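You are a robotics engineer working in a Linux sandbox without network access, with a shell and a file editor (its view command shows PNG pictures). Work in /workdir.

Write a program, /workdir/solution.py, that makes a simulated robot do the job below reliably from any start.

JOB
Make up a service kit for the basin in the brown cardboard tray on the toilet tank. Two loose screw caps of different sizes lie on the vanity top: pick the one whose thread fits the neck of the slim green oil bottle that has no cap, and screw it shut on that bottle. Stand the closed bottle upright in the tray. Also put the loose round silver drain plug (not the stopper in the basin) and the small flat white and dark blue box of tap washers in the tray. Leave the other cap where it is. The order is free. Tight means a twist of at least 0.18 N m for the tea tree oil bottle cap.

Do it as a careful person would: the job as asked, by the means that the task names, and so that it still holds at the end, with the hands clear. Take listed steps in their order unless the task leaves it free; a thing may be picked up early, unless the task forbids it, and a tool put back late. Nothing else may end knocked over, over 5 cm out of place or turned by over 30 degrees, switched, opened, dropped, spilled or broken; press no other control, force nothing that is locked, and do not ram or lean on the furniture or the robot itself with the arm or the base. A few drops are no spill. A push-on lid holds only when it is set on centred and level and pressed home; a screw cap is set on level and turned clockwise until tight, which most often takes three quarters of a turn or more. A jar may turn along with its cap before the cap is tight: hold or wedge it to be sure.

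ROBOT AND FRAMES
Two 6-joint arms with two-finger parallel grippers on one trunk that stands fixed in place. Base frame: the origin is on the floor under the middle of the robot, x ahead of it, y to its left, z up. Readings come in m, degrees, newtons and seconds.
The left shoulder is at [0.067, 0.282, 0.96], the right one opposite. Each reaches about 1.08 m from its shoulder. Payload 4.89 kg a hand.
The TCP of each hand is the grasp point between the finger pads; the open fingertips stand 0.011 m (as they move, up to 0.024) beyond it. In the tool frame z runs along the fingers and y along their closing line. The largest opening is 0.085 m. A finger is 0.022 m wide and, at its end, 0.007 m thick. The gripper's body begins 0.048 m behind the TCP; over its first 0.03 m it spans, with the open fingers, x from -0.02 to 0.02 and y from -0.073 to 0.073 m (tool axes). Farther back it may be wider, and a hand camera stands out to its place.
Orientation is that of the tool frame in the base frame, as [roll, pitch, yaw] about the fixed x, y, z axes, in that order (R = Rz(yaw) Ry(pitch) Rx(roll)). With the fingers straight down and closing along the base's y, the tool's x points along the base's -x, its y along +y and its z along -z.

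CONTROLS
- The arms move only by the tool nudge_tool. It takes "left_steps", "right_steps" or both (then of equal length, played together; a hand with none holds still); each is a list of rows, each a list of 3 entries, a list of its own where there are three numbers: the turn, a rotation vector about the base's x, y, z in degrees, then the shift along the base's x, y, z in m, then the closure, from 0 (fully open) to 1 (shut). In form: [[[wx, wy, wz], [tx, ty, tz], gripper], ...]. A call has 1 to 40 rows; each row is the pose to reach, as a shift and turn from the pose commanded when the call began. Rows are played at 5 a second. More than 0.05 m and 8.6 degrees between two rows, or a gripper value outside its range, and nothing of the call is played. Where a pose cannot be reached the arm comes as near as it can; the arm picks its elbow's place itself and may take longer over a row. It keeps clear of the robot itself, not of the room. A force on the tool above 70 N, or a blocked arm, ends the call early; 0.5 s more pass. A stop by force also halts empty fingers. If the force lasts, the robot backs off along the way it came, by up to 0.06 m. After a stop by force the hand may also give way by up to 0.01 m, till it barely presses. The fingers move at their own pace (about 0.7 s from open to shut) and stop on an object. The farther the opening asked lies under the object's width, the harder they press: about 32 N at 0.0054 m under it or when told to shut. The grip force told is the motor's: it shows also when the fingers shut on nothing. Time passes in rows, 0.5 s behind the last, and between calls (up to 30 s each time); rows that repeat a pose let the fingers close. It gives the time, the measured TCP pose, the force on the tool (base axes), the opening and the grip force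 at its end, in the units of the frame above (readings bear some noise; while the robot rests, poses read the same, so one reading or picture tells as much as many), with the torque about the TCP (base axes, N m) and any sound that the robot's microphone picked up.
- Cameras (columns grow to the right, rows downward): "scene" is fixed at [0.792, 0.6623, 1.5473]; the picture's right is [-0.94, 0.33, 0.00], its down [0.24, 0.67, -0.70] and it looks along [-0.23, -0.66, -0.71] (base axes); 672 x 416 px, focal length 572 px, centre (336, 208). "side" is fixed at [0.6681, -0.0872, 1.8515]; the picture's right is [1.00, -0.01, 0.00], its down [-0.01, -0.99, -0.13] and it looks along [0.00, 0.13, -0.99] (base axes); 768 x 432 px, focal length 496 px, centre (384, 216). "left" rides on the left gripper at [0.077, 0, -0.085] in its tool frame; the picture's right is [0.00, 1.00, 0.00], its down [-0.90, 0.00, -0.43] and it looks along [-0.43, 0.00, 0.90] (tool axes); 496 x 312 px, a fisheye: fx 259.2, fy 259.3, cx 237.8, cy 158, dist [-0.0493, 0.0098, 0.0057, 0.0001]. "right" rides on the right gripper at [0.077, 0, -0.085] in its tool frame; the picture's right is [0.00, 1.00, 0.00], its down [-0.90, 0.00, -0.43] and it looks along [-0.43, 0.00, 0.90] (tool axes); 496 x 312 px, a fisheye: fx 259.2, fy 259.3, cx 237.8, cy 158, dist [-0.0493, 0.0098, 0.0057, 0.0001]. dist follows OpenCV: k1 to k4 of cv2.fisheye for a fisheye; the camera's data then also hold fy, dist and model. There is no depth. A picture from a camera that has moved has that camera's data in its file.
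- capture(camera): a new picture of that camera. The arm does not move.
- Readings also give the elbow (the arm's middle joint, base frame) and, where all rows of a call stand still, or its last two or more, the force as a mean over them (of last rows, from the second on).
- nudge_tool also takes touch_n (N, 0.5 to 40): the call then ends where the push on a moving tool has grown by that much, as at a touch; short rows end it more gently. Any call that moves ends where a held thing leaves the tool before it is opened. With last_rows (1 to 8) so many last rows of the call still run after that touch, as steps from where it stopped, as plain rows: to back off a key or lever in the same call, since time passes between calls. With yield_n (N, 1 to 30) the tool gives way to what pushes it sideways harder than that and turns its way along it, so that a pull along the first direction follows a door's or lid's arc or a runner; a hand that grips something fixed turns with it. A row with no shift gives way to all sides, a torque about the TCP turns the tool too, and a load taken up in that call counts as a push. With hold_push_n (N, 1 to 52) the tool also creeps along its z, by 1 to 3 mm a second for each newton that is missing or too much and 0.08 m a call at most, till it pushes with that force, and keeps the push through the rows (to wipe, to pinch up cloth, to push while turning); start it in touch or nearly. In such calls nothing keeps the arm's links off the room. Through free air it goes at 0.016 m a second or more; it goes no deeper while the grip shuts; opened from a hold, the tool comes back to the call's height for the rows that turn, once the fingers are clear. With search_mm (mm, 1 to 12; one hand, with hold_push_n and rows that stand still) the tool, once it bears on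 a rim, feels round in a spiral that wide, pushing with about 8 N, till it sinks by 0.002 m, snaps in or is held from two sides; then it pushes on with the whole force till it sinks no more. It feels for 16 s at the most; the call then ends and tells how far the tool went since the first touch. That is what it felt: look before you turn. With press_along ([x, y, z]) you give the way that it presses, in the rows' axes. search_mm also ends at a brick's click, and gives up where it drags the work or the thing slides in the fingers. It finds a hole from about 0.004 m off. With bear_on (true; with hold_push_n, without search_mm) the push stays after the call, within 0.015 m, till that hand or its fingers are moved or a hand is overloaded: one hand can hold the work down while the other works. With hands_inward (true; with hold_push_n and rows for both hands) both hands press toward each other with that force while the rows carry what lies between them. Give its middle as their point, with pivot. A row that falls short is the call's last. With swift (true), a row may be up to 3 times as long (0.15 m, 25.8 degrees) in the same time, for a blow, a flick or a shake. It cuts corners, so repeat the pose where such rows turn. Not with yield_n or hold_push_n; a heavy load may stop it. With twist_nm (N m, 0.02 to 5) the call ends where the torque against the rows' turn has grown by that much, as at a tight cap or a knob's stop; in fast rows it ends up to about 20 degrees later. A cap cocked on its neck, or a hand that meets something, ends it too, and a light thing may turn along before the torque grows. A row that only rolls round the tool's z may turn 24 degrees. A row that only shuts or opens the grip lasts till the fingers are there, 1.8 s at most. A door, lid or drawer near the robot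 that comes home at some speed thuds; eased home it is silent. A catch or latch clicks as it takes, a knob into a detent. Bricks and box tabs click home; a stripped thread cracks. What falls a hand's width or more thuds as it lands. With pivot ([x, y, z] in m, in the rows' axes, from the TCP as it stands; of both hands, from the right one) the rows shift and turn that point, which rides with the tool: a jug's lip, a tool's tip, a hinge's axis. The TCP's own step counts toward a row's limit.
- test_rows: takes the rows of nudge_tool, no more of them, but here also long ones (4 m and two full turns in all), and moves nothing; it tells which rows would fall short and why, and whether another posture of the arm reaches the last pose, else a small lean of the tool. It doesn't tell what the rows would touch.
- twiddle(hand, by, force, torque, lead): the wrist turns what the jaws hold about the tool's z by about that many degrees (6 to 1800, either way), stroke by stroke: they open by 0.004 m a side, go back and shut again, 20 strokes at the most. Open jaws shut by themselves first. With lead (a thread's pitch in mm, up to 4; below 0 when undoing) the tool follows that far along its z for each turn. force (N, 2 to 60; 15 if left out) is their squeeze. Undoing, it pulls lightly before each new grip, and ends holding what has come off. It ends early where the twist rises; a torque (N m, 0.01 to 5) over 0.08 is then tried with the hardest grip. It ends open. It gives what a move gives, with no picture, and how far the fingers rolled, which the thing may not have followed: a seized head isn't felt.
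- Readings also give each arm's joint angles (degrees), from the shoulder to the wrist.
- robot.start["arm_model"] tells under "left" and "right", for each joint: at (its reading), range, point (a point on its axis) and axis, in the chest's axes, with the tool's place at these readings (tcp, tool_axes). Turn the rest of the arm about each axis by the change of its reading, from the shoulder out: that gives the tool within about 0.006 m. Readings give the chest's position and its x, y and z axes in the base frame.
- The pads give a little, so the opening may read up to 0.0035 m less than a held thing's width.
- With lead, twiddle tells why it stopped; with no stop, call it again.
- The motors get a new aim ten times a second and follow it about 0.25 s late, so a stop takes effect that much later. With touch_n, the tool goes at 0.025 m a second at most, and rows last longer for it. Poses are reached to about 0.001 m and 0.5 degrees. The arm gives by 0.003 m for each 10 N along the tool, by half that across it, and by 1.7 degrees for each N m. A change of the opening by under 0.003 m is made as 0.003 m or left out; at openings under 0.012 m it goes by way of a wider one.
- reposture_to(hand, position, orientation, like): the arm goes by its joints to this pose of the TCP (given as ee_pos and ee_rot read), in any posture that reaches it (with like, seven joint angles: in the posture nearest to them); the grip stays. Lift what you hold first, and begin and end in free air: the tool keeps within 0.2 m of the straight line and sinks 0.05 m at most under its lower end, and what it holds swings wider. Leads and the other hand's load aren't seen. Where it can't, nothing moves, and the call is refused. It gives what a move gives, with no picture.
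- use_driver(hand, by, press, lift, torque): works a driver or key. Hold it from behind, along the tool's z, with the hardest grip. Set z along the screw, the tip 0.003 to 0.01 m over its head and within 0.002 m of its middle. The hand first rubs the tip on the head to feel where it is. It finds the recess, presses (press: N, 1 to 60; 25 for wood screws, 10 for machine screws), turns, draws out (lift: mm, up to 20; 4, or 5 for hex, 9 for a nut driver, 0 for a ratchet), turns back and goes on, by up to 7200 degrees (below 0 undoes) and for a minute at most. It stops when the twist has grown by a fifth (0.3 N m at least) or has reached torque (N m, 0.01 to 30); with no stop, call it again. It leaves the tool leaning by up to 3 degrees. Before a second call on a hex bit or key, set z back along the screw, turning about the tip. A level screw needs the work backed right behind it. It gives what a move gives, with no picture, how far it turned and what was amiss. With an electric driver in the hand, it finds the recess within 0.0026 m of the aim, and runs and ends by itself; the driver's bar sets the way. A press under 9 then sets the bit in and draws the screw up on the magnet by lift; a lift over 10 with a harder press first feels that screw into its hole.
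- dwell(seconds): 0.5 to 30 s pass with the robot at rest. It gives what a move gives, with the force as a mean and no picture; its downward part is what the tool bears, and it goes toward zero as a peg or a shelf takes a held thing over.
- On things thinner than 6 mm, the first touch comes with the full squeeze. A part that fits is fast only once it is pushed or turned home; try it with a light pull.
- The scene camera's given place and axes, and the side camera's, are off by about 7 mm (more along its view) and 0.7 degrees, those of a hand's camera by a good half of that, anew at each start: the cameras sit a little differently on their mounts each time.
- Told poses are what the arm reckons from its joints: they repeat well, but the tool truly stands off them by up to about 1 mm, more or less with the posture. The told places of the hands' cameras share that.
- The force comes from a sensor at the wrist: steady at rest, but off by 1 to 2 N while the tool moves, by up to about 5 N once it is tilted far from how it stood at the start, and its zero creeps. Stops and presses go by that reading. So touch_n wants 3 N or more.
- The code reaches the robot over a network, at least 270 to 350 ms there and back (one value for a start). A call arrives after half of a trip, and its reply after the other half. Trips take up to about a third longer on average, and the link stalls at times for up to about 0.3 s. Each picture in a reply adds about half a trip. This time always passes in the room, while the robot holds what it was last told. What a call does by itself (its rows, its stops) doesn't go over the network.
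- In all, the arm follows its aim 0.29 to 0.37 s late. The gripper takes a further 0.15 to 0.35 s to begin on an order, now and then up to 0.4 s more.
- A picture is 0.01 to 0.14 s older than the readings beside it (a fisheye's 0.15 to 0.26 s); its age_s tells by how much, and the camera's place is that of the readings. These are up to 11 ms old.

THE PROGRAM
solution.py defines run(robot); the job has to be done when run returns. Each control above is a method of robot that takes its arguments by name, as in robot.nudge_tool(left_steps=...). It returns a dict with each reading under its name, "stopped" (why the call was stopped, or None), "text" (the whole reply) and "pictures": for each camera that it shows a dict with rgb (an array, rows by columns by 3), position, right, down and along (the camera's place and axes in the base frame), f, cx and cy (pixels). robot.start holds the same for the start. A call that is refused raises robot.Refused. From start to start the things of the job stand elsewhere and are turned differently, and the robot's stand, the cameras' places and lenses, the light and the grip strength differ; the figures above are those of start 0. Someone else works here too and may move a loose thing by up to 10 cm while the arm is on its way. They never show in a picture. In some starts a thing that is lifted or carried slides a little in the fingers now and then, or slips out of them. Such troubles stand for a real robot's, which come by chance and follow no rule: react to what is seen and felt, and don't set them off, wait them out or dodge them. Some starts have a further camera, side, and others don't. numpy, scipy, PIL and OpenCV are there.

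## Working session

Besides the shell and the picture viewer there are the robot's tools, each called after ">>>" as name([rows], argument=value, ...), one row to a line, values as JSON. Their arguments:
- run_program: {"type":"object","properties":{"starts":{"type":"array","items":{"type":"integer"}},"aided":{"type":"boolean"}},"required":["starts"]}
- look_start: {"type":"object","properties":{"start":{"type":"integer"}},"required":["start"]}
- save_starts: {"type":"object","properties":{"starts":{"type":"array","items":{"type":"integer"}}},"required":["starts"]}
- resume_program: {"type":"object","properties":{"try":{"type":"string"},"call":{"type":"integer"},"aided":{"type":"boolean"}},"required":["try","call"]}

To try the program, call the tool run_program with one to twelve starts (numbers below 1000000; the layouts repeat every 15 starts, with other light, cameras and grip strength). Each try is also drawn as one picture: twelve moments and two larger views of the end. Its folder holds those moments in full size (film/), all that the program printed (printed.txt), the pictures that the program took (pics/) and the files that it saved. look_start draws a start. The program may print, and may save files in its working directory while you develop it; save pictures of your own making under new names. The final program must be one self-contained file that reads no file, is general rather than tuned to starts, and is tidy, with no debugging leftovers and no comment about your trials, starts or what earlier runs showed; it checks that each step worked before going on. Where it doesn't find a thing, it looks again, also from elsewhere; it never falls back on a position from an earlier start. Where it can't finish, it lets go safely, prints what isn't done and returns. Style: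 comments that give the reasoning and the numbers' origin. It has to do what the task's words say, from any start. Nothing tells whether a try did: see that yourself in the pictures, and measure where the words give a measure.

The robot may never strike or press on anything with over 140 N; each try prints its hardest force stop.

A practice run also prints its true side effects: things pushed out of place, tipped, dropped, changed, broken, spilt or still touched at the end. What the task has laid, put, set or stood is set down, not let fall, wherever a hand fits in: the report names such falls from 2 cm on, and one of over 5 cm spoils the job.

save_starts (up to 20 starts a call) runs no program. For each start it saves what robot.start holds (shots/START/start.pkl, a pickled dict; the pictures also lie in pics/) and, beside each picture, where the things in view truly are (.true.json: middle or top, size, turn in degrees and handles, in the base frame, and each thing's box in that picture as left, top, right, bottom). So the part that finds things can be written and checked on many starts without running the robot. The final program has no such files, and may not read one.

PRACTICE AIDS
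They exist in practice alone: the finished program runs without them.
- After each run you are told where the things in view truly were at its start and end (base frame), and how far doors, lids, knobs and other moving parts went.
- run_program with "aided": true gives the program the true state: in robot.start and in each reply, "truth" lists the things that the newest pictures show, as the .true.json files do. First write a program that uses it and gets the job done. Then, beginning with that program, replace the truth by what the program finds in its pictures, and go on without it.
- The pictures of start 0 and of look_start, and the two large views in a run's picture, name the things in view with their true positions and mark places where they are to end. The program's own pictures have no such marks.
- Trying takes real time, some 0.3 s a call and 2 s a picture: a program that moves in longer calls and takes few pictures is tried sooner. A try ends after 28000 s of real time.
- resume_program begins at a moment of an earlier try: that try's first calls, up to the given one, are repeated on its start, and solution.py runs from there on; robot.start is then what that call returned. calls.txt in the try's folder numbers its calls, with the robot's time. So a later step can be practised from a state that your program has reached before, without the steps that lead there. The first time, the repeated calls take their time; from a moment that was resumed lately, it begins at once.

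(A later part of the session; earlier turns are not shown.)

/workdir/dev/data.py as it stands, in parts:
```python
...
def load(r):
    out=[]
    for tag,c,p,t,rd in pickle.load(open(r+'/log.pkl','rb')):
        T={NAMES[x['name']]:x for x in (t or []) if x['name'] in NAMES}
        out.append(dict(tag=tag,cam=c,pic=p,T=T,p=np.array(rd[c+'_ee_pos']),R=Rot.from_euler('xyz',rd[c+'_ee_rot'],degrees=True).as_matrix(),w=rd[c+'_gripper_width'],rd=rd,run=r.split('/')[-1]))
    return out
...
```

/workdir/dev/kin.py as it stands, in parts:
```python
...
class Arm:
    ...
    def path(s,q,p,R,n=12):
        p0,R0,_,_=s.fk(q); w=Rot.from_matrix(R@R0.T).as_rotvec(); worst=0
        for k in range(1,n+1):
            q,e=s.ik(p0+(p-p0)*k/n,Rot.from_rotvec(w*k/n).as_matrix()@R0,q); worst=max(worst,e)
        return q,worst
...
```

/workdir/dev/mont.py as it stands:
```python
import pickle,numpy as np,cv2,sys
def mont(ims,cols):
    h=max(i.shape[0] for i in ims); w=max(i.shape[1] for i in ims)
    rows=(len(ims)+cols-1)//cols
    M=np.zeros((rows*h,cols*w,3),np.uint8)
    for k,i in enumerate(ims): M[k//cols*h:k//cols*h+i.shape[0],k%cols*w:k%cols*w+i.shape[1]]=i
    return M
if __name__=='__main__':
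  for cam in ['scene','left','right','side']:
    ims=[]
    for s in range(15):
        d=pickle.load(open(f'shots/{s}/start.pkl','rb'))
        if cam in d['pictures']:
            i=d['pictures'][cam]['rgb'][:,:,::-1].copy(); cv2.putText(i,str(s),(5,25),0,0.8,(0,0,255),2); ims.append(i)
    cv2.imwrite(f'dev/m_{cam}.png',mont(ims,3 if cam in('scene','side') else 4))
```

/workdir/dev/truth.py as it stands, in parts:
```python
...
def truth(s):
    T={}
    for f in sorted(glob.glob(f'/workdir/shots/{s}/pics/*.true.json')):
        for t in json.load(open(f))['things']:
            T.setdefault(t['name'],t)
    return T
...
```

```bash
cd /workdir; cat dev/base.py; cat dev/aided1.py
```

```text
import numpy as np, cv2, pickle
from scipy.spatial.transform import Rotation as Rot
def Rz(a): return Rot.from_euler('z',a,degrees=True).as_matrix()
def Ry(a): return Rot.from_euler('y',a,degrees=True).as_matrix()
def Rx(a): return Rot.from_euler('x',a,degrees=True).as_matrix()
DOWN=np.diag([-1.,1.,-1.])
class Bot:
    def __init__(s,robot):
        s.r=robot; s.last=robot.start; s.grip={'left':0.,'right':0.}; s.log=[]
    def pose(s,h):
        return np.array(s.last[h+'_ee_pos']),Rot.from_euler('xyz',s.last[h+'_ee_rot'],degrees=True).as_matrix()
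    def go(s,h,p=None,R=None,g=None,step=0.04,turn=8,hold=0,**kw):
        p0,R0=s.pose(h)
        p=p0 if p is None else np.array(p,float); R=R0 if R is None else R
        if g is not None: s.grip[h]=g
        w=Rot.from_matrix(R@R0.T).as_rotvec(degrees=True); d=p-p0
        n=max(1,int(np.ceil(max(np.linalg.norm(d)/step,np.linalg.norm(w)/turn))))
        rows=[[list(map(float,w*k/n)),list(map(float,d*k/n)),float(s.grip[h])] for k in range(1,n+1)]
        rows+= [rows[-1]]*hold
        s.last=s.r.nudge_tool(**{h+'_steps':rows},**kw)
        p1,R1=s.pose(h)
        print(h[0],np.round(p,4),'at',p1,'re',round(float(Rot.from_matrix(R@R1.T).magnitude()*57.3),2),s.last['stopped'],'F',s.last[h+'_wrist_force'],'w',s.last[h+'_gripper_width'],s.last[h+'_grip_force'])
        return s.last
    def snap(s,c,tag=''):
        r=s.r.capture(camera=c); s.log.append((tag,c,r['pictures'][c],r.get('truth'),dict((k,v) for k,v in s.last.items() if k!='pictures')))
        return r['pictures'][c]
    def save(s): pickle.dump(s.log,open('log.pkl','wb'))
    def tr(s,c,tag=''):
        s.snap(c,tag)
        for t in s.log[-1][3]:
            if any(k in t['name'] for k in('tea','plug','washer')): print('   T',tag,t['name'],t.get('centre'),t.get('yaw'),t.get('tilt'),t.get('foot_top_z'),{k:v for k,v in t.items() if k not in('name','centre','yaw','tilt','foot_top_z','box','size')})
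def G(w): return float(np.clip(1-w/0.085,0,1))
def brief(r,h): print([l for l in r['text'].split('\n') if not l.startswith(('chest','left_e','right_e','left_j','right_j'))])
import numpy as np, cv2, pickle
from scipy.spatial.transform import Rotation as Rot
def Rz(a): return Rot.from_euler('z',a,degrees=True).as_matrix()
def Ry(a): return Rot.from_euler('y',a,degrees=True).as_matrix()
def Rx(a): return Rot.from_euler('x',a,degrees=True).as_matrix()
DOWN=np.diag([-1.,1.,-1.])
class Bot:
    def __init__(s,robot):
        s.r=robot; s.last=robot.start; s.grip={'left':0.,'right':0.}; s.log=[]
    def pose(s,h):
        return np.array(s.last[h+'_ee_pos']),Rot.from_euler('xyz',s.last[h+'_ee_rot'],degrees=True).as_matrix()
    def go(s,h,p=None,R=None,g=None,step=0.04,turn=8,hold=0,**kw):
        p0,R0=s.pose(h)
        p=p0 if p is None else np.array(p,float); R=R0 if R is None else R
        if g is not None: s.grip[h]=g
        w=Rot.from_matrix(R@R0.T).as_rotvec(degrees=True); d=p-p0
        n=max(1,int(np.ceil(max(np.linalg.norm(d)/step,np.linalg.norm(w)/turn))))
        rows=[[list(map(float,w*k/n)),list(map(float,d*k/n)),float(s.grip[h])] for k in range(1,n+1)]
        rows+= [rows[-1]]*hold
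        s.last=s.r.nudge_tool(**{h+'_steps':rows},**kw)
        p1,R1=s.pose(h)
        print(h[0],np.round(p,4),'at',p1,'re',round(float(Rot.from_matrix(R@R1.T).magnitude()*57.3),2),s.last['stopped'],'F',s.last[h+'_wrist_force'],'w',s.last[h+'_gripper_width'],s.last[h+'_grip_force'])
        return s.last
    def snap(s,c,tag=''):
        r=s.r.capture(camera=c); s.log.append((tag,c,r['pictures'][c],r.get('truth'),dict((k,v) for k,v in s.last.items() if k!='pictures')))
        return r['pictures'][c]
    def save(s): pickle.dump(s.log,open('log.pkl','wb'))
    def tr(s,c,tag=''):
        s.snap(c,tag)
        for t in s.log[-1][3]:
            if any(k in t['name'] for k in('tea','plug','washer')): print('   T',tag,t['name'],t.get('centre'),t.get('yaw'),t.get('tilt'),t.get('foot_top_z'),{k:v for k,v in t.items() if k not in('name','centre','yaw','tilt','foot_top_z','box','size')})
def G(w): return float(np.clip(1-w/0.085,0,1))
def brief(r,h): print([l for l in r['text'].split('\n') if not l.startswith(('chest','left_e','right_e','left_j','right_j'))])
NAMES={'tea tree oil bottle':'bot','tea tree oil bottle cap':'cap','plug':'plug','tap washer box':'box','bulb tray':'tray','mouthwash bottle cap':'wcap'}
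class Spy:
    def __init__(s,r): s._r=r; s.start=r.start; s.T={}; s.hist=[]; s.upd(r.start,'start')
    def upd(s,x,n):
        cur={NAMES[t['name']]:t for t in x.get('truth',[]) if t['name'] in NAMES}; s.T.update(cur)
        s.hist.append((n,cur,{k:v for k,v in x.items() if k not in('pictures','truth')}))
    def __getattr__(s,n):
        def f(**k):
            x=getattr(s._r,n)(**k); s.upd(x,n); return x
        return f
    def c(s,n): return np.array(s.T[n].get('centre',s.T[n].get('top')))
def run(robot):
    import io,contextlib
    robot=Spy(robot); b=Bot(robot); o=io.StringIO()
    try:
        with contextlib.redirect_stdout(o): body(b,robot)
    finally:
        b.save(); pickle.dump(robot.hist,open('hist.pkl','wb')); open('out.txt','w').write(o.getvalue())
def body(b,S):
    off=S.c('tray')-[0.875,-0.2,0.723]
    b.go('left',[0.50,0.20,1.05],DOWN); b.snap('left','survey')
    b.go('left',off+[0.44,0.20,0.88],DOWN,g=0); b.snap('left','cal0')
    b.go('left',off+[0.52,0.24,0.87],Rz(-120)@DOWN,g=G(0.04)); b.snap('left','cal1')
    b.go('left',[0.50,0.47,1.05],DOWN,g=0)
    b.go('right',[0.76,-0.2,0.97],DOWN); b.snap('right','tray')
    b.go('right',[0.55,0.12,1.0],Rz(20)@DOWN); b.snap('right','rsurvey')
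    # plug
    for k in range(3):
        c=S.c('plug'); R=Rz(20)@DOWN
        b.go('right',[c[0],c[1],0.88],R,g=0); b.snap('right','plug')
        c=S.c('plug'); b.go('right',[c[0],c[1],0.85],R,g=G(0.04)); b.snap('right','plug2')
        c=S.c('plug'); b.go('right',[c[0],c[1],0.84],R); b.go('right',[c[0],c[1],0.817],R,touch_n=6); b.go('right',g=1); b.snap('right','pluggrip')
        r=b.go('right',[c[0],c[1],0.86],R,step=0.02)
        if r['right_gripper_width']<0.005: continue
        t=S.c('tray')
        for p in (off+[0.72,0.12,0.86],[t[0]-0.02,t[1]+0.08,0.86],[t[0],t[1]-0.08,0.83]):
            r=b.go('right',p,R,step=0.03)
            if r['stopped']: break
        b.snap('right','plugover')
        if r['stopped']: b.go('right',g=0); continue
        b.go('right',[t[0],t[1]-0.08,0.775],R); b.go('right',[t[0],t[1]-0.08,0.75],R,touch_n=4); b.go('right',g=G(0.04)); b.go('right',[t[0],t[1]-0.08,0.88],R); b.snap('right','plugdone'); break
    for k in range(3):
        c=S.c('box'); y=S.T['box']['yaw']; y=(y+180)%180-180
        R=Rz(y+90)@Ry(-11)@Rx(18)@Rz(-90)@DOWN
        b.go('right',off+[0.70,0.0,0.93],R,g=0)
        b.go('right',c+[0,0,0.008]-0.09*R[:,2],R); b.snap('right','box')
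        c=S.c('box'); b.go('right',c+[0,0,0.008]-0.05*R[:,2],R,g=G(0.078)); b.snap('right','box2')
        c=S.c('box'); b.go('right',c+[0,0,0.008]-0.035*R[:,2],R); b.go('right',c+[-0.002,0,0.014],R,touch_n=6); b.go('right',g=G(0.06)); b.snap('right','boxgrip')
        r=b.go('right',c+[-0.035,0,0.07],R,step=0.02); b.snap('right','boxlift')
        if r['right_gripper_width']<0.062: continue
        t=S.c('tray'); R2=Rz(-90)@Rx(18)@Rz(-90)@DOWN; R2=Ry(-11)@Rx(18)@Rz(-90)@DOWN
        for p in (off+[0.72,0.08,0.86],off+[0.74,-0.02,0.86],[t[0],t[1]+0.07,0.83]):
            r=b.go('right',p,R2,step=0.03)
            if r['stopped']: break
        b.snap('right','boxover')
        if r['stopped']: b.go('right',g=0); continue
        b.go('right',[t[0],t[1]+0.07,0.77],R2); b.go('right',[t[0],t[1]+0.07,0.735],R2,touch_n=4); b.go('right',g=G(0.075)); b.go('right',[t[0],t[1]+0.05,0.88],R2); b.snap('right','boxdone'); break
    b.go('right',[0.6,-0.1,1.0],DOWN,g=0)
    for k in range(3):
        b.go('left',[0.50,0.20,1.0],DOWN,g=0); b.snap('left','survey2')
        def bp():
            a=S.T['bot']['yaw']+90; R=Rz(a)@DOWN; c=S.c('bot')-0.004*R[:,0]; return c,R
        c,R=bp(); b.go('left',[c[0],c[1],0.87],R,g=G(0.045)); b.snap('left','bot')
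        c,R=bp(); b.go('left',[c[0],c[1],0.84],R); b.snap('left','bot2')
        c,R=bp(); b.go('left',[c[0],c[1],0.8055],R,touch_n=6); b.go('left',g=1); b.snap('left','botgrip')
        r=b.go('left',[c[0],c[1],0.885],R,step=0.02)
        if r['left_gripper_width']<0.02: continue
        RL=Rz(65)@Ry(90)@DOWN; t=S.c('tray'); W=np.array([t[0]-0.29,t[1]+0.42,0.875])
        r=b.go('left',W+[0,0,0.01],RL); r=b.go('left',W,RL); b.snap('left','erect')
        if r['left_gripper_width']<0.02: b.go('left',[0.5,0.2,1.0],DOWN); continue
        break
    for k in range(3):
        c=S.c('cap'); RR=Rz(90)@DOWN
        b.go('right',[c[0],c[1]-0.03,0.97],RR,g=0); b.snap('right','cap0')
        c=S.c('cap'); b.go('right',[c[0],c[1],0.86],RR,g=G(0.04)); b.snap('right','cap')
        c=S.c('cap'); b.go('right',[c[0],c[1],0.835],RR); b.snap('right','cap2')
        c=S.c('cap'); b.go('right',[c[0],c[1],0.808],RR,touch_n=6); b.go('right',g=1); b.snap('right','capgrip')
        r=b.go('right',[c[0],c[1],0.99],RR,step=0.025); b.snap('right','caplift')
        if r['right_gripper_width']>0.015: break
    n=S.c('bot')+[0,0,0.0725]
    for a in (65,155):
        RR=Rz(a)@DOWN
        b.go('right',n+[0,0,0.04],RR); b.snap('right','over'); b.snap('left','over')
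    d=S.c('bot')-S.c('cap'); p=b.pose('right')[0]+[d[0],d[1],0]
    p=p+[0.002,-0.001,-0.005]
    b.go('right',p,RR); b.go('right',p-[0,0,0.035],RR,touch_n=4,step=0.003); b.snap('left','touch')
    r=b.last=S.nudge_tool(right_steps=[[[0,0,0],[0,0,0],1]]*2,hold_push_n=8,search_mm=6); brief(r,'right'); print('SEARCH',r['right_ee_pos'],S.c('cap')-S.c('bot'),S.T['bot']['tilt'],S.T['cap']['tilt']); b.snap('left','search')
    for k in range(3):
        r=b.last=S.nudge_tool(right_steps=[[[0,0,-7.5*i],[0,0,0],1] for i in range(1,41)],hold_push_n=5,twist_nm=0.15); print('TURN',r['stopped'],r['right_wrist_torque'],r['right_ee_rot'],S.c('cap')-S.c('bot'),S.T['bot']['yaw'],S.T['cap']['yaw'])
        if r['stopped']: break
        b.go('right',g=G(0.03)); p=b.pose('right')[0]; b.go('right',p,Rz(150)@b.pose('right')[1],turn=20); b.go('right',p,RR,turn=20); b.go('right',g=1)
    b.snap('left','tight'); b.snap('right','tight')
    b.go('left',g=G(0.07)); p,R=b.pose('left'); b.go('left',p-0.06*R[:,2],R); b.snap('left','hang')
    p,R=b.pose('right'); b.go('right',p,DOWN); b.snap('left','hang'); b.snap('right','hang')
    t=S.c('tray')
    for p in (off+[0.72,0.12,0.97],[t[0]-0.02,t[1]+0.08,0.96],[t[0],t[1]-0.008,0.93]): r=b.go('right',p,DOWN,step=0.03)
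    b.snap('right','botover')
    b.go('right',[t[0],t[1]-0.008,0.895],DOWN); b.go('right',[t[0],t[1]-0.008,0.865],DOWN,touch_n=4); b.snap('right','botdown'); b.go('right',g=G(0.05)); b.go('right',[t[0],t[1]-0.008,0.93],DOWN); b.snap('right','botdone')
    b.go('right',[t[0]-0.1,t[1],0.97],DOWN,g=0); b.snap('right','final')
```

View /workdir/start0/pics/000_side.png

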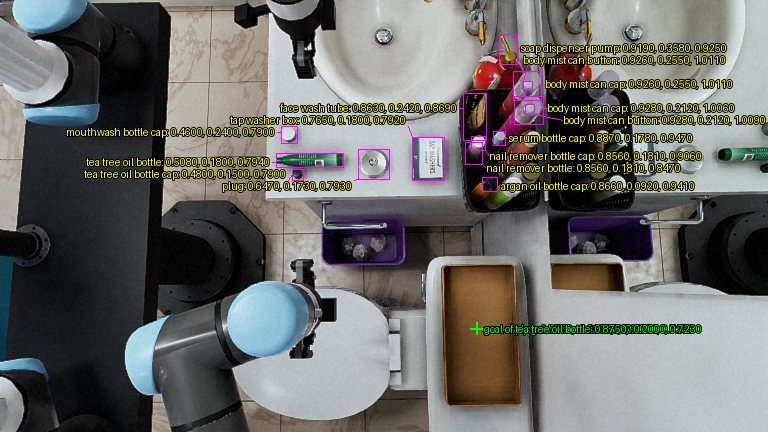

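View /workdir/start0/pics/000_scene.png

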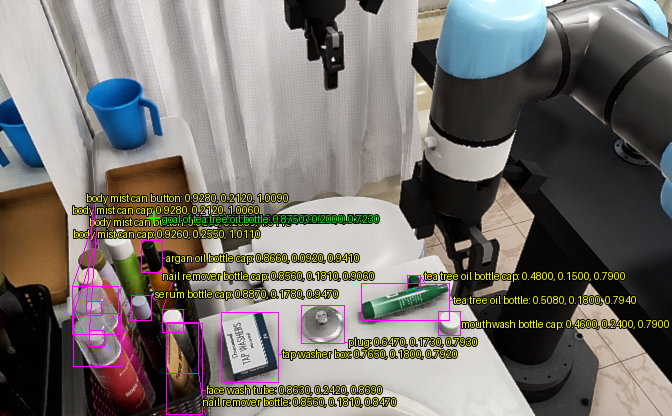

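```bash
cd /workdir; cat dev/truth.py; python dev/truth.py 2>&1 | head -60; ls runs; ls runs/007_start7; cat dev/data.py dev/t_see.py dev/t_hand.py dev/showlog.py dev/kin.py
```

```text
import json,glob,pickle,os
def truth(s):
    T={}
    for f in sorted(glob.glob(f'/workdir/shots/{s}/pics/*.true.json')):
        for t in json.load(open(f))['things']:
            T.setdefault(t['name'],t)
    return T
if __name__=='__main__':
  for s in range(20):
    T=truth(s); d=pickle.load(open(f'/workdir/shots/{s}/start.pkl','rb'))
    print('==',s,list(d['pictures']),d['left_ee_pos'],d['right_ee_pos'],d['chest position'],d['chest axes'][0])
    for n,t in T.items():
        if any(k in n for k in ['tea','plug','tray','washer','mouthwash']) or t.get('foot_top_z',[0])[0]<0.783 and 'foot_top_z' in t:
            print('   ',n,t.get('centre',t.get('top')),t.get('size'),t.get('yaw'),t.get('tilt'),t.get('foot_top_z'))
== 0 ['scene', 'right', 'left', 'side'] [0.547, 0.3093, 1.0589] [0.5462, -0.1247, 1.048] [-0.0002, 0.0, 0.96] [1.0, -0.0002, 0.0]
    tea tree oil bottle [0.508, 0.18, 0.794] [0.028, 0.028, 0.145] -90.0 90 [0.78, 0.808]
    plug [0.647, 0.173, 0.793] [0.068, 0.068, 0.027] 110.0 0 [0.78, 0.807]
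    bulb tray [0.875, -0.2, 0.723] [0.26, 0.13] -90.0 None None
    tap washer box [0.765, 0.18, 0.792] [0.09, 0.065, 0.025] -90.0 0 [0.78, 0.805]
    mouthwash bottle cap [0.46, 0.24, 0.79] [0.035, 0.032, 0.02] -90.0 0 [0.78, 0.8]
    tea tree oil bottle cap [0.48, 0.15, 0.79] [0.021, 0.02, 0.02] -90.0 0 [0.78, 0.8]
== 1 ['scene', 'right', 'left', 'side'] [0.4831, 0.3426, 1.0018] [0.6612, -0.2308, 1.0124] [-0.0001, -0.0001, 0.9601] [1.0, -0.0002, 0.0]
    tea tree oil bottle [0.508, 0.18, 0.794] [0.028, 0.028, 0.145] -90.0 90 [0.78, 0.808]
    plug [0.66, 0.242, 0.793] [0.068, 0.068, 0.027] 125.0 0 [0.78, 0.807]
    bulb tray [0.875, -0.2, 0.723] [0.26, 0.13] -90.0 None None
    tap washer box [0.765, 0.18, 0.792] [0.09, 0.065, 0.025] -90.0 0 [0.78, 0.805]
    mouthwash bottle cap [0.46, 0.24, 0.79] [0.035, 0.032, 0.02] -90.0 0 [0.78, 0.8]
    tea tree oil bottle cap [0.48, 0.15, 0.79] [0.021, 0.02, 0.02] -90.0 0 [0.78, 0.8]
    toilet tank lid [0.876, -0.293, 0.698] [0.52, 0.222, 0.043] -90.0 0 [0.677, 0.72]
    bath jug [0.886, -0.477, 0.782] [0.151, 0.109, 0.125] 145.0 0 [0.72, 0.845]
== 2 ['scene', 'right', 'left', 'side'] [0.6777, 0.3646, 1.0047] [0.5837, -0.2555, 1.0283] [-0.0001, 0.0001, 0.9602] [1.0, -0.0002, 0.0]
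    tea tree oil bottle [0.458, 0.13, 0.794] [0.028, 0.028, 0.145] -90.0 90 [0.78, 0.808]
    plug [0.596, 0.092, 0.793] [0.068, 0.068, 0.027] -34.0 0 [0.78, 0.807]
    bulb tray [0.825, -0.25, 0.723] [0.26, 0.13] -90.0 None None
    tap washer box [0.715, 0.13, 0.792] [0.09, 0.065, 0.025] -90.0 0 [0.78, 0.805]
    soap dispenser [0.872, 0.298, 0.841] [0.108, 0.108, 0.122] -160.0 0 [0.78, 0.902]
== 3 ['scene', 'right', 'left', 'side'] [0.636, 0.353, 1.0361] [0.6332, -0.1372, 1.0272] [0.0001, -0.0, 0.96] [1.0, -0.0002, 0.0]
    tea tree oil bottle [0.508, 0.18, 0.794] [0.028, 0.028, 0.145] -90.0 90 [0.78, 0.808]
    plug [0.652, 0.206, 0.793] [0.068, 0.068, 0.027] -93.0 0 [0.78, 0.807]
    bulb tray [0.875, -0.2, 0.723] [0.26, 0.13] -90.0 None None
    tap washer box [0.758, 0.139, 0.792] [0.09, 0.065, 0.025] -120.0 0 [0.78, 0.805]
    mouthwash bottle cap [0.46, 0.24, 0.79] [0.035, 0.032, 0.02] -90.0 0 [0.78, 0.8]
== 4 ['scene', 'right', 'left', 'side'] [0.6193, 0.2982, 1.0377] [0.52, -0.2086, 1.028] [0.0001, 0.0002, 0.9601] [1.0, -0.0002, 0.0]
    tea tree oil bottle [0.508, 0.13, 0.794] [0.028, 0.028, 0.145] -90.0 90 [0.78, 0.808]
    plug [0.636, 0.107, 0.793] [0.068, 0.068, 0.027] -164.0 0 [0.78, 0.807]
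    bulb tray [0.875, -0.25, 0.723] [0.26, 0.13] -90.0 None None
    tap washer box [0.765, 0.13, 0.792] [0.09, 0.065, 0.025] -90.0 0 [0.78, 0.805]
    mouthwash bottle cap [0.46, 0.19, 0.79] [0.035, 0.032, 0.02] -90.0 0 [0.78, 0.8]
    tea tree oil bottle cap [0.48, 0.1, 0.79] [0.021, 0.02, 0.02] -90.0 0 [0.78, 0.8]
== 5 ['scene', 'right', 'left', 'side'] [0.6668, 0.4318, 1.0209] [0.6364, -0.1248, 1.0375] [0.0001, -0.0, 0.9599] [1.0, -0.0002, 0.0]
    tea tree oil bottle [0.508, 0.18, 0.794] [0.028, 0.028, 0.145] -90.0 90 [0.78, 0.808]
    plug [0.655, 0.236, 0.793] [0.068, 0.068, 0.027] 111.0 0 [0.78, 0.807]
    bulb tray [0.875, -0.2, 0.723] [0.26, 0.13] -90.0 None None
    tap washer box [0.765, 0.18, 0.792] [0.09, 0.065, 0.025] -90.0 0 [0.78, 0.805]
    soap dispenser [0.922, 0.348, 0.841] [0.108, 0.108, 0.122] -160.0 0 [0.78, 0.902]
== 6 ['scene', 'right', 'left', 'side'] [0.4984, 0.3444, 1.0844] [0.6315, -0.1576, 1.0418] [0.0, 0.0001, 0.96] [1.0, -0.0002, 0.0]
    tea tree oil bottle [0.508, 0.18, 0.794] [0.028, 0.028, 0.145] -90.0 90 [0.78, 0.808]
    plug [0.652, 0.215, 0.793] [0.068, 0.068, 0.027] 174.0 0 [0.78, 0.807]
    bulb tray [0.875, -0.2, 0.723] [0.26, 0.13] -90.0 None None
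    tap washer box [0.747, 0.201, 0.792] [0.09, 0.065, 0.025] -97.0 0 [0.78, 0.805]
    mouthwash bottle cap [0.46, 0.24, 0.79] [0.035, 0.032, 0.02] -90.0 0 [0.78, 0.8]
    tea tree oil bottle cap [0.48, 0.15, 0.79] [0.021, 0.02, 0.02] -90.0 0 [0.78, 0.8]
== 7 ['scene', 'right', 'left', 'side'] [0.6032, 0.3285, 0.985] [0.5446, -0.131, 1.0588] [-0.0002, -0.0, 0.9599] [1.0, -0.0002, 0.0]
    tea tree oil bottle [0.508, 0.18, 0.794] [0.028, 0.028, 0.145] -90.0 90 [0.78, 0.808]
    plug [0.577, 0.253, 0.793] [0.068, 0.068, 0.027] -75.0 0 [0.78, 0.807]
    bulb tray [0.875, -0.2, 0.723] [0.26, 0.13] -90.0 None None
    tap washer box [0.765, 0.18, 0.792] [0.09, 0.065, 0.025] -90.0 0 [0.78, 0.805]
    mouthwash bottle cap [0.46, 0.24, 0.79] [0.035, 0.032, 0.02] -90.0 0 [0.78, 0.8]
    tea tree oil bottle cap [0.48, 0.15, 0.79] [0.021, 0.02, 0.02] -90.0 0 [0.78, 0.8]
== 8 ['scene', 'right', 'left', 'side'] [0.6057, 0.4469, 1.093] [0.541, -0.1484, 1.0842] [0.0001, -0.0, 0.96] [1.0, 0.0, 0.0]
    tea tree oil bottle [0.458, 0.18, 0.794] [0.028, 0.028, 0.145] -90.0 90 [0.78, 0.808]
    plug [0.509, 0.26, 0.793] [0.068, 0.068, 0.027] -84.0 0 [0.78, 0.807]
    bulb tray [0.825, -0.2, 0.723] [0.26, 0.13] -90.0 None None
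    tap washer box [0.627, 0.156, 0.792] [0.09, 0.065, 0.025] -108.0 0 [0.78, 0.805]
002_start0
003_start0
004_start0
005_start0
006_start0
006_start10
006_start2
006_start3
007_start1
007_start11
007_start13
007_start2
007_start4
007_start5
007_start7
007_start8
008_start7
009_start7
010_start7
011_start7
012_start7
calls.txt
film
film.png
hist.pkl
log.pkl
out.txt
pics
printed.txt
solution.py
import pickle,glob,numpy as np,cv2
from scipy.spatial.transform import Rotation as Rot
np.set_printoptions(precision=2,suppress=True,linewidth=170)
NAMES={'tea tree oil bottle':'bot','tea tree oil bottle cap':'cap','plug':'plug','tap washer box':'box','bulb tray':'tray','mouthwash bottle cap':'wcap'}
RUNS=sorted(glob.glob('/workdir/runs/00[67]_*'))
def load(r):
    out=[]
    for tag,c,p,t,rd in pickle.load(open(r+'/log.pkl','rb')):
        T={NAMES[x['name']]:x for x in (t or []) if x['name'] in NAMES}
        out.append(dict(tag=tag,cam=c,pic=p,T=T,p=np.array(rd[c+'_ee_pos']),R=Rot.from_euler('xyz',rd[c+'_ee_rot'],degrees=True).as_matrix(),w=rd[c+'_gripper_width'],rd=rd,run=r.split('/')[-1]))
    return out
def draw(rgb,d,sc=3,roi=None,txt=''):
    im=cv2.resize(np.clip(255*(rgb[:,:,::-1]/255.)**0.7,0,255).astype(np.uint8),None,fx=sc,fy=sc,interpolation=cv2.INTER_CUBIC)
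    for p,q,g in zip(d['p'],d['q'],d['good']):
        cv2.circle(im,tuple(np.round((p+.5)*sc-.5).astype(int).tolist()),1,(0,255,255) if g else (0,0,255),-1)
    if roi:
        c=np.clip(d['p'].mean(0),roi,[496-roi,312-roi]).astype(int); im=im[(c[1]-roi)*sc:(c[1]+roi)*sc,(c[0]-roi)*sc:(c[0]+roi)*sc].copy()
    cv2.putText(im,txt,(3,14),0,0.5,(255,0,255),1)
    return im
import sys,time; sys.path.insert(0,'/workdir/dev')
from data import *
exec(open('/workdir/src/a_head.py').read()+open('/workdir/src/b_see.py').read())
KIND={'tray':['tray'],'plug':['plug'],'box':['box'],'cap':['cap','lying cap'],'wcap':['wide cap'],'bot':['lying bottle'],'vanity':['vanity']}
def mounts(L):
    M={}
    for cam in('left','right'):
        e=[e for e in L if e['cam']==cam and e['tag'] in('cap','bot')][0]
        M[cam]=mount_error(View(e['pic'],e['p'],e['R'],e['w'],np.zeros(3)))
    return M
def truth(e,k,L):
    if k=='vanity':
        t=L[3]['T']['tray']; c=np.array(t.get('top',t.get('centre'))); return np.array([c[0]-0.47,c[1]+0.3,TOP]),0
    if k not in e['T']: return None
    t=e['T'][k]
    if k=='tray': c=np.array(t.get('top',t.get('centre'))); return np.array([c[0],c[1],TRAY_FLOOR]),t['yaw']+90
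    z=t['foot_top_z'][0]
    if min(abs(z-TOP),abs(z-TRAY_FLOOR))>0.0015 or (k=='bot' and t['tilt']!=90): return None
    return np.array([*t['centre'][:2],TOP if z>0.75 else TRAY_FLOOR]),t['yaw']+(-90 if k=='bot' else 90)
if __name__=='__main__':
  TAGS={'vanity':'survey survey2 rsurvey','tray':'tray plugover plugdone boxover boxdone botover final','plug':'survey rsurvey plug plug2 plugdone final botdone','box':'survey rsurvey box box2 boxdone final botdone','cap':'survey rsurvey survey2 bot bot2 cap0 cap cap2','wcap':'survey rsurvey survey2 bot cap0','bot':'survey rsurvey survey2 bot bot2 cal0 cal1'}
  D={r:load(r) for r in RUNS if '006_start2' not in r}; MM={r:mounts(L) for r,L in D.items()}
  for k in sys.argv[1].split(','):
    for tag in TAGS[k].split():
        out=[];fails=[];t0=time.time()
        for r,L in D.items():
            for n,e in enumerate(L):
                if e['tag']!=tag: continue
                tr=truth(e,k,L)
                if tr is None: continue
                v=View(e['pic'],e['p'],e['R'],e['w'],MM[r][e['cam']])
                th=spot(v,KIND[k],tr[0]+[0.021,-0.013,0],0.15)
                t2,q,vis=refine(v,Thing(KIND[k][0],tr[0],tr[1]))
                if th is None or np.linalg.norm(th.at-tr[0])>0.012 or th.kind!=KIND[k][0]: fails.append((e['run'][4:],n,None if th is None else (th.kind,np.round(th.at-tr[0],3).tolist()),round(float(q),2),round(float(vis),2),bool(looks_right(v,t2)))); continue
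                out.append(np.r_[1000*(th.at-tr[0])[:2],wrap(th.yaw-tr[1]) if k in('tray','box','bot','vanity') else 0,refine(v,th)[1:]])
        out=np.array(out).reshape(-1,5)
        print(k,tag,len(out),'mean',out.mean(0),'sd',out.std(0)[:3],'minq',out.min(0)[3:] if len(out) else '','t%.1f'%((time.time()-t0)/max(1,len(out)+len(fails))),fails)
import sys,time; sys.path.insert(0,'/workdir/dev')
from t_see import *
D={r:load(r) for r in RUNS if '006_start2' not in r}; MM={r:mounts(L) for r,L in D.items()}
def V(r,e): return View(e['pic'],e['p'],e['R'],e['w'],MM[r][e['cam']])
print('bottle in left hand')
for r,L in D.items():
    for e in L:
        if e['tag']=='erect':
            v=V(r,e); pat=PATTERNS['bottle']; R=e['R']; t=e['T']['bot']
            def place(x): return e['p']+0.011*R[:,2]+x[1]*R[:,2]+x[3]*R[:,1]+(pat.vertices-(0.069+x[0])*Z)@turn(R[:,1],x[2]).T
            x,q,vis=fit_edges(v,v.channel('green'),pat,place,[.01,.005,4,.001],(12,8,5,3,2,2))
            c=e['p']+(0.011+x[1])*R[:,2]+turn(R[:,1],x[2])@((0.0725-0.069-x[0])*Z)
            print(e['run'],x*[1000,1000,1,1000],round(q,2),round(vis,2),'err',1000*R.T@(c-t['centre']),t['tilt'])
print('cap in right hand')
for tag in('caplift','capgrip'):
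  for r,L in D.items():
    for e in L:
        if e['tag']==tag:
            v=V(r,e); pat=PATTERNS['cap']; R=e['R']; t=e['T']['cap']
            def place(x): return e['p']+R@[x[0],0,0.018+x[1]]+(pat.vertices-0.01*Z)
            x,q,vis=fit_edges(v,v.channel('dark'),pat,place,[.003,.004],(8,5,3,2,2))
            print(tag,e['run'],x*1000,round(q,2),round(vis,2),'true',1000*(R.T@(t['centre']-e['p'])-[0,0,.018]),t['tilt'],e['w'])
print('at grip')
for tag,k in(('pluggrip','plug'),('boxgrip','box'),('botgrip','bot'),('capgrip','cap')):
    o=[]
    for r,L in D.items():
      for e in L:
        if e['tag']==tag and truth(e,k,L):
            v=V(r,e); tr=truth(e,k,L); t,q,vis=refine(v,Thing(KIND[k][0],*tr)); o.append(np.r_[1000*(t.at-tr[0])[:2],q,vis,e['p'][2]*1000])
    o=np.array(o); print(tag,len(o),o.mean(0),o.std(0),o.min(0))
print('standing in tray')
for tag in('botdone','final'):
    o=[]
    for r,L in D.items():
      for e in L:
        if e['tag']==tag:
            v=V(r,e); c=np.r_[e['T']['bot']['centre'][:2],TRAY_FLOOR]; t=spot(v,['closed bottle','lying closed bottle'],c+[0.02,0.01,0],0.15); o.append((None if t is None else (t.kind[0],np.round(1000*(t.at-c)[:2]).tolist()),np.round(refine(v,Thing('closed bottle',c))[1:],2).tolist()))
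    print(tag,o)
import pickle,sys,cv2,numpy as np
from mont import mont
L=pickle.load(open(sys.argv[1],'rb'))
sel=sys.argv[2].split(',') ; sc=float(sys.argv[3]); cols=int(sys.argv[4])
ims=[]
for k,(tag,c,p,t,r) in enumerate(L):
    if tag in sel or str(k) in sel:
        i=cv2.resize(p['rgb'][:,:,::-1],None,fx=sc,fy=sc,interpolation=cv2.INTER_CUBIC); cv2.putText(i,f'{k} {tag}',(5,25),0,0.8,(0,0,255),2); ims.append(i)
cv2.imwrite('/workdir/dev/v.png',mont(ims,cols))
import numpy as np,pickle
from scipy.spatial.transform import Rotation as Rot
from base import *
class Arm:
    def __init__(s,start,h):
        m=start['arm_model'][h]; J=[0,1,3,4,5,6]
        s.at=np.array(m['at'])[J]; s.rng=np.array(m['range'])[J]
        s.pt=np.array(m['point'])[J]+start['chest position']; s.ax=np.array(m['axis'])[J]; s.ax/=np.linalg.norm(s.ax,axis=1)[:,None]
        s.tcp=np.array(m['tcp'])+start['chest position']; s.R=np.array(m['tool_axes']).T
    def fk(s,q):
        R=np.eye(3); t=np.zeros(3); P=[];A=[]
        for p,a,d in zip(s.pt,s.ax,np.radians(q-s.at)):
            P.append(R@p+t);A.append(R@a)
            Q=Rot.from_rotvec(a*d).as_matrix(); t=t+R@(p-Q@p); R=R@Q
        return R@s.tcp+t,R@s.R,np.array(P),np.array(A)
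    def ik(s,p,R,q):
        q=q.copy()
        for i in range(60):
            p1,R1,P,A=s.fk(q); e=np.r_[p-p1,0.3*Rot.from_matrix(R@R1.T).as_rotvec()]
            if np.linalg.norm(e)<2e-4: break
            J=np.vstack([np.cross(A,p1-P).T,0.3*A.T])
            d=np.degrees(np.linalg.solve(J.T@J+1e-4*np.eye(6),J.T@e)); d*=min(1,15/np.abs(d).max())
            q=np.clip(q+d,s.rng[:,0],s.rng[:,1])
        return q,np.linalg.norm(e)
    def path(s,q,p,R,n=12):
        p0,R0,_,_=s.fk(q); w=Rot.from_matrix(R@R0.T).as_rotvec(); worst=0
        for k in range(1,n+1):
            q,e=s.ik(p0+(p-p0)*k/n,Rot.from_rotvec(w*k/n).as_matrix()@R0,q); worst=max(worst,e)
        return q,worst
if __name__=='__main__':
    np.set_printoptions(precision=3,suppress=True,linewidth=150)
    st=pickle.load(open('/workdir/shots/0/start.pkl','rb'))
    L=Arm(st,'left'); Rr=Arm(st,'right')
    q0,e=L.path(L.at,np.array([.51,.18,.88]),DOWN); print(q0,e)
    for az in (0,20,40,50,60,70,80):
        q,e=L.path(q0,np.array([.51,.18,.89]),Rz(az)@Ry(90)@DOWN); print(az,q,round(e,4),L.fk(q)[2][2:].round(2).tolist())
    for p in ([.765,.18,.8],[.765,.23,.8],[.765,.28,.8],[.66,.26,.81],[.66,.31,.81]):
      for tilt in (0,15,25,35):
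        for yaw in (-90,):
          q,e=Rr.path(Rr.at,np.array(p),Ry(-12)@Rx(tilt)@Rz(yaw)@DOWN); print(p,tilt,yaw,q.round(0),round(e,4))
    for p in ([.875,-.2,.74],[.875,-.07,.74],[.9,-.07,.74],[.875,-.15,.88],[.875,-.15,.97],[.875,-.15,1.03],[.925,-.15,.97]):
        q,e=Rr.path(Rr.at,np.array(p),DOWN); print(p,q.round(0),round(e,4))
```

```bash
cd /workdir; cat > /tmp/lay.py <<'E'
import sys; sys.path.insert(0,'/workdir/dev')
from truth import *
import numpy as np
for s in range(15):
    T=truth(s); d=pickle.load(open(f'/workdir/shots/{s}/start.pkl','rb'))
    b=T.get('tea tree oil bottle'); t=T.get('bulb tray')
    tc=np.array(t.get('top',t.get('centre'))) if t else None
    off=tc[:2]-[0.875,-0.2] if t else np.array(b['centre'][:2])-[0.508,0.18]
    o=np.array([0.405,0.10])+off
    def f(n):
        x=T.get(n)
        return '-' if x is None else f"{np.round(np.array(x['centre'][:2])-o,3).tolist()} {x['yaw']}"
    print(s,np.round(off,2),'plug',f('plug'),'box',f('tap washer box'),'bot',f('tea tree oil bottle'),'cap',f('tea tree oil bottle cap'),'w',f('mouthwash bottle cap'),'L',np.round(d['left_ee_pos'],2),'R',np.round(d['right_ee_pos'],2),np.round(d['right_ee_rot']))
E
python /tmp/lay.py; cat dev/hist.py dev/multi.py dev/t_show.py; cat runs/007_start7/printed.txt | head -60
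```

```text
0 [0. 0.] plug [0.242, 0.073] 110.0 box [0.36, 0.08] -90.0 bot [0.103, 0.08] -90.0 cap [0.075, 0.05] -90.0 w [0.055, 0.14] -90.0 L [0.55 0.31 1.06] R [ 0.55 -0.12  1.05] [ 180.    0. -180.]
1 [0. 0.] plug [0.255, 0.142] 125.0 box [0.36, 0.08] -90.0 bot [0.103, 0.08] -90.0 cap [0.075, 0.05] -90.0 w [0.055, 0.14] -90.0 L [0.48 0.34 1.  ] R [ 0.66 -0.23  1.01] [180.   0. 180.]
2 [-0.05 -0.05] plug [0.241, 0.042] -34.0 box [0.36, 0.08] -90.0 bot [0.103, 0.08] -90.0 cap - w - L [0.68 0.36 1.  ] R [ 0.58 -0.26  1.03] [180.   0. 180.]
3 [0. 0.] plug [0.247, 0.106] -93.0 box [0.353, 0.039] -120.0 bot [0.103, 0.08] -90.0 cap - w [0.055, 0.14] -90.0 L [0.64 0.35 1.04] R [ 0.63 -0.14  1.03] [180.   0. 180.]
4 [ 0.   -0.05] plug [0.231, 0.057] -164.0 box [0.36, 0.08] -90.0 bot [0.103, 0.08] -90.0 cap [0.075, 0.05] -90.0 w [0.055, 0.14] -90.0 L [0.62 0.3  1.04] R [ 0.52 -0.21  1.03] [-180.    0. -180.]
5 [0. 0.] plug [0.25, 0.136] 111.0 box [0.36, 0.08] -90.0 bot [0.103, 0.08] -90.0 cap - w - L [0.67 0.43 1.02] R [ 0.64 -0.12  1.04] [180.   0. 180.]
6 [0. 0.] plug [0.247, 0.115] 174.0 box [0.342, 0.101] -97.0 bot [0.103, 0.08] -90.0 cap [0.075, 0.05] -90.0 w [0.055, 0.14] -90.0 L [0.5  0.34 1.08] R [ 0.63 -0.16  1.04] [-180.    0.  180.]
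7 [0. 0.] plug [0.172, 0.153] -75.0 box [0.36, 0.08] -90.0 bot [0.103, 0.08] -90.0 cap [0.075, 0.05] -90.0 w [0.055, 0.14] -90.0 L [0.6  0.33 0.98] R [ 0.54 -0.13  1.06] [-180.    0. -180.]
8 [-0.05  0.  ] plug [0.154, 0.16] -84.0 box [0.272, 0.056] -108.0 bot [0.103, 0.08] -90.0 cap - w - L [0.61 0.45 1.09] R [ 0.54 -0.15  1.08] [180.  -0. 180.]
9 [0. 0.] plug [0.254, 0.061] 158.0 box [0.36, 0.08] -90.0 bot [0.103, 0.08] -90.0 cap - w - L [0.68 0.39 1.03] R [ 0.66 -0.19  0.99] [-180.    0.  180.]
10 [0.   0.05] plug [0.256, 0.107] -156.0 box [0.36, 0.08] -90.0 bot [0.103, 0.08] -90.0 cap [0.075, 0.05] -90.0 w [0.055, 0.14] -90.0 L [0.59 0.45 1.05] R [ 0.54 -0.16  1.06] [-180.    0.  180.]
11 [ 0.   -0.05] plug [0.228, 0.061] 78.0 box [0.36, 0.08] -90.0 bot [0.103, 0.08] -90.0 cap - w - L [0.7  0.32 1.03] R [ 0.69 -0.33  1.01] [-180.    0. -180.]
12 [-0.05  0.05] plug [0.25, 0.07] -137.0 box [0.36, 0.08] -90.0 bot [0.103, 0.08] -90.0 cap - w - L [0.6  0.34 1.09] R [ 0.61 -0.17  1.04] [-180.    0. -180.]
13 [0. 0.] plug [0.234, 0.06] -63.0 box [0.343, 0.127] -65.0 bot [0.103, 0.08] -90.0 cap [0.075, 0.05] -90.0 w [0.055, 0.14] -90.0 L [0.56 0.26 1.09] R [ 0.66 -0.25  1.03] [ 180.    0. -180.]
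14 [0. 0.] plug [0.249, 0.099] 22.0 box [0.36, 0.08] -90.0 bot [0.103, 0.08] -90.0 cap - w - L [0.65 0.29 1.09] R [ 0.54 -0.14  1.03] [-180.    0.  180.]
import pickle,sys,numpy as np
from scipy.spatial.transform import Rotation as Rot
H=pickle.load(open(sys.argv[1]+'/hist.pkl','rb'))
lo,hi=(int(sys.argv[2]),int(sys.argv[3])) if len(sys.argv)>2 else (0,9999)
last={}; rd=None
for i,(n,T,r) in enumerate(H):
    if 'left_ee_pos' in r: rd=r
    out=[]
    for k,t in T.items():
        if 'centre' not in t: continue
        c=np.array(t['centre']); s=None
        for h in('left','right'):
            p=np.array(rd[h+'_ee_pos']); R=Rot.from_euler('xyz',rd[h+'_ee_rot'],degrees=True).as_matrix()
            l=R.T@(c-p)
            if abs(l[1])<0.006 and abs(l[0])<0.04 and abs(l[2])<0.12 and rd[h+'_grip_force']>5: s=(h[0],l)
        s=s or ('w',c)
        if k not in last or last[k][0]!=s[0] or np.abs(last[k][1]-s[1]).max()>0.0017:
            if k in last: out.append(f"{k}:{s[0]}{np.round(s[1]*1000).astype(int).tolist()} y{t['yaw']:.0f} t{t.get('tilt')}")
            last[k]=s
    st=r.get('stopped')
    if st and 'as much as was asked' in st: st='touch'
    if (out or st) and lo<=i<=hi: print(i,n[:5],rd['time_s'],'R',rd['right_ee_pos'],rd['right_gripper_width'],'L',rd['left_gripper_width'],*out,(st or '')[:150])
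import pickle,sys,cv2,numpy as np,glob
from mont import mont
tags=sys.argv[1].split(','); sc=float(sys.argv[2]); cols=int(sys.argv[3])
runs=sys.argv[4:] or sorted(glob.glob('runs/00[67]_*'))
ims=[]
for r in runs:
    L=pickle.load(open(r+'/log.pkl','rb'))
    for tg in tags:
      for k,(tag,c,p,t,rr) in enumerate(L):
        if tag==tg:
            i=cv2.resize(p['rgb'][:,:,::-1],None,fx=sc,fy=sc,interpolation=cv2.INTER_CUBIC); cv2.putText(i,f'{r[5:]} {k} {tag}',(5,20),0,0.6,(0,0,255),2); ims.append(i); break
cv2.imwrite('/workdir/dev/v.png',mont(ims,cols))
import sys,time; sys.path.insert(0,'/workdir/dev')
from t_see import *
from mont import mont
def over(im,v,th,col,sc):
    pat=PATTERNS[th.kind]; P=th.world(pat.vertices); E=pat.edges(P,v.silhouette)
    for a,b in E:
        pts=v.pixels(np.linspace(P[a],P[b],max(2,int(np.linalg.norm(P[a]-P[b])/0.003))))
        for p in pts: cv2.circle(im,tuple(np.round((p+.5)*sc-.5).astype(int).tolist()),1,col,-1)
if __name__=='__main__':
  ims=[]
  for a in sys.argv[1:]:
    s,n,k=a.split(':'); r=[r for r in RUNS if r.endswith('start'+s)][-1]; L=load(r); e=L[int(n)]; v=View(e['pic'],e['p'],e['R'],e['w'],mounts(L)[e['cam']]); tr=truth(e,k,L)
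    sc=2; im=cv2.resize(e['pic']['rgb'][...,::-1],None,fx=sc,fy=sc,interpolation=cv2.INTER_CUBIC)
    c,_=cv2.findContours(cv2.resize(v.hidden.astype(np.uint8),None,fx=sc,fy=sc),cv2.RETR_EXTERNAL,cv2.CHAIN_APPROX_NONE); cv2.drawContours(im,c,-1,(255,128,0),1)
    for kind in KIND[k]:
      for g,sc_ in candidates(v,kind,tr[0]+[0.021,-0.013,0],0.15)[:5]:
        t,q,vis=refine(v,g); print(a,kind,np.round(1000*(g.at-tr[0])[:2]),g.yaw,round(sc_,2),'->',np.round(1000*(t.at-tr[0])[:2]),round(t.yaw),round(q,2),round(vis,2),looks_right(v,t))
    th=spot(v,KIND[k],tr[0]+[0.021,-0.013,0],0.15)
    over(im,v,Thing(KIND[k][0],*tr),(0,255,255),sc)
    if th: over(im,v,th,(0,0,255),sc)
    ims.append(im)
  cv2.imwrite('/workdir/dev/v.png',mont(ims,2))
```

```bash
cd /workdir; python - <<'E'
import pickle,numpy as np
for r in ['007_start4','007_start7','006_start10','007_start13']:
    H=pickle.load(open(f'runs/{r}/hist.pkl','rb'))
    print('=====',r,len(H))
    last={}
    for i,(n,cur,x) in enumerate(H):
        for k,t in cur.items():
            if k=='tray': continue
            c=np.array(t.get('centre'))
            if k in last and np.linalg.norm(c-last[k][0])>0.004 and abs(t['foot_top_z'][0]-0.78)<0.002 and abs(last[k][2]-0.78)<0.002:
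                print(i,n,k,last[k][0],last[k][1],'->',c,t['yaw'],t['tilt'])
            last[k]=(c,t['yaw'],t['foot_top_z'][0])
E
cat runs/007_start4/calls.txt | head -20
```

```text
===== 007_start4 127
48 nudge_tool box [0.765 0.13  0.792] -90.0 -> [0.752 0.13  0.792] -89.0 0
===== 007_start7 112
===== 006_start10 125
69 nudge_tool bot [0.508 0.23  0.794] -90.0 -> [0.512 0.225 0.794] -90.0 90
===== 007_start13 107
33 nudge_tool box [0.748 0.227 0.792] -65.0 -> [0.695 0.171 0.792] -52.0 0
34 capture box [0.695 0.171 0.792] -52.0 -> [0.682 0.156 0.792] -53.0 0
1 1.8 s nudge_tool
2 2.1 s capture
3 4.2 s nudge_tool
4 4.5 s capture
5 8.9 s nudge_tool
6 9.2 s capture
7 13.5 s nudge_tool
8 15.8 s nudge_tool
9 16.1 s capture
10 19.2 s nudge_tool
11 19.5 s capture
12 21.4 s nudge_tool
13 21.8 s capture
14 23.8 s nudge_tool
15 24.1 s capture
16 25.4 s nudge_tool
17 27.2 s nudge_tool
18 29.1 s nudge_tool
19 29.4 s capture
20 31.1 s nudge_tool
```

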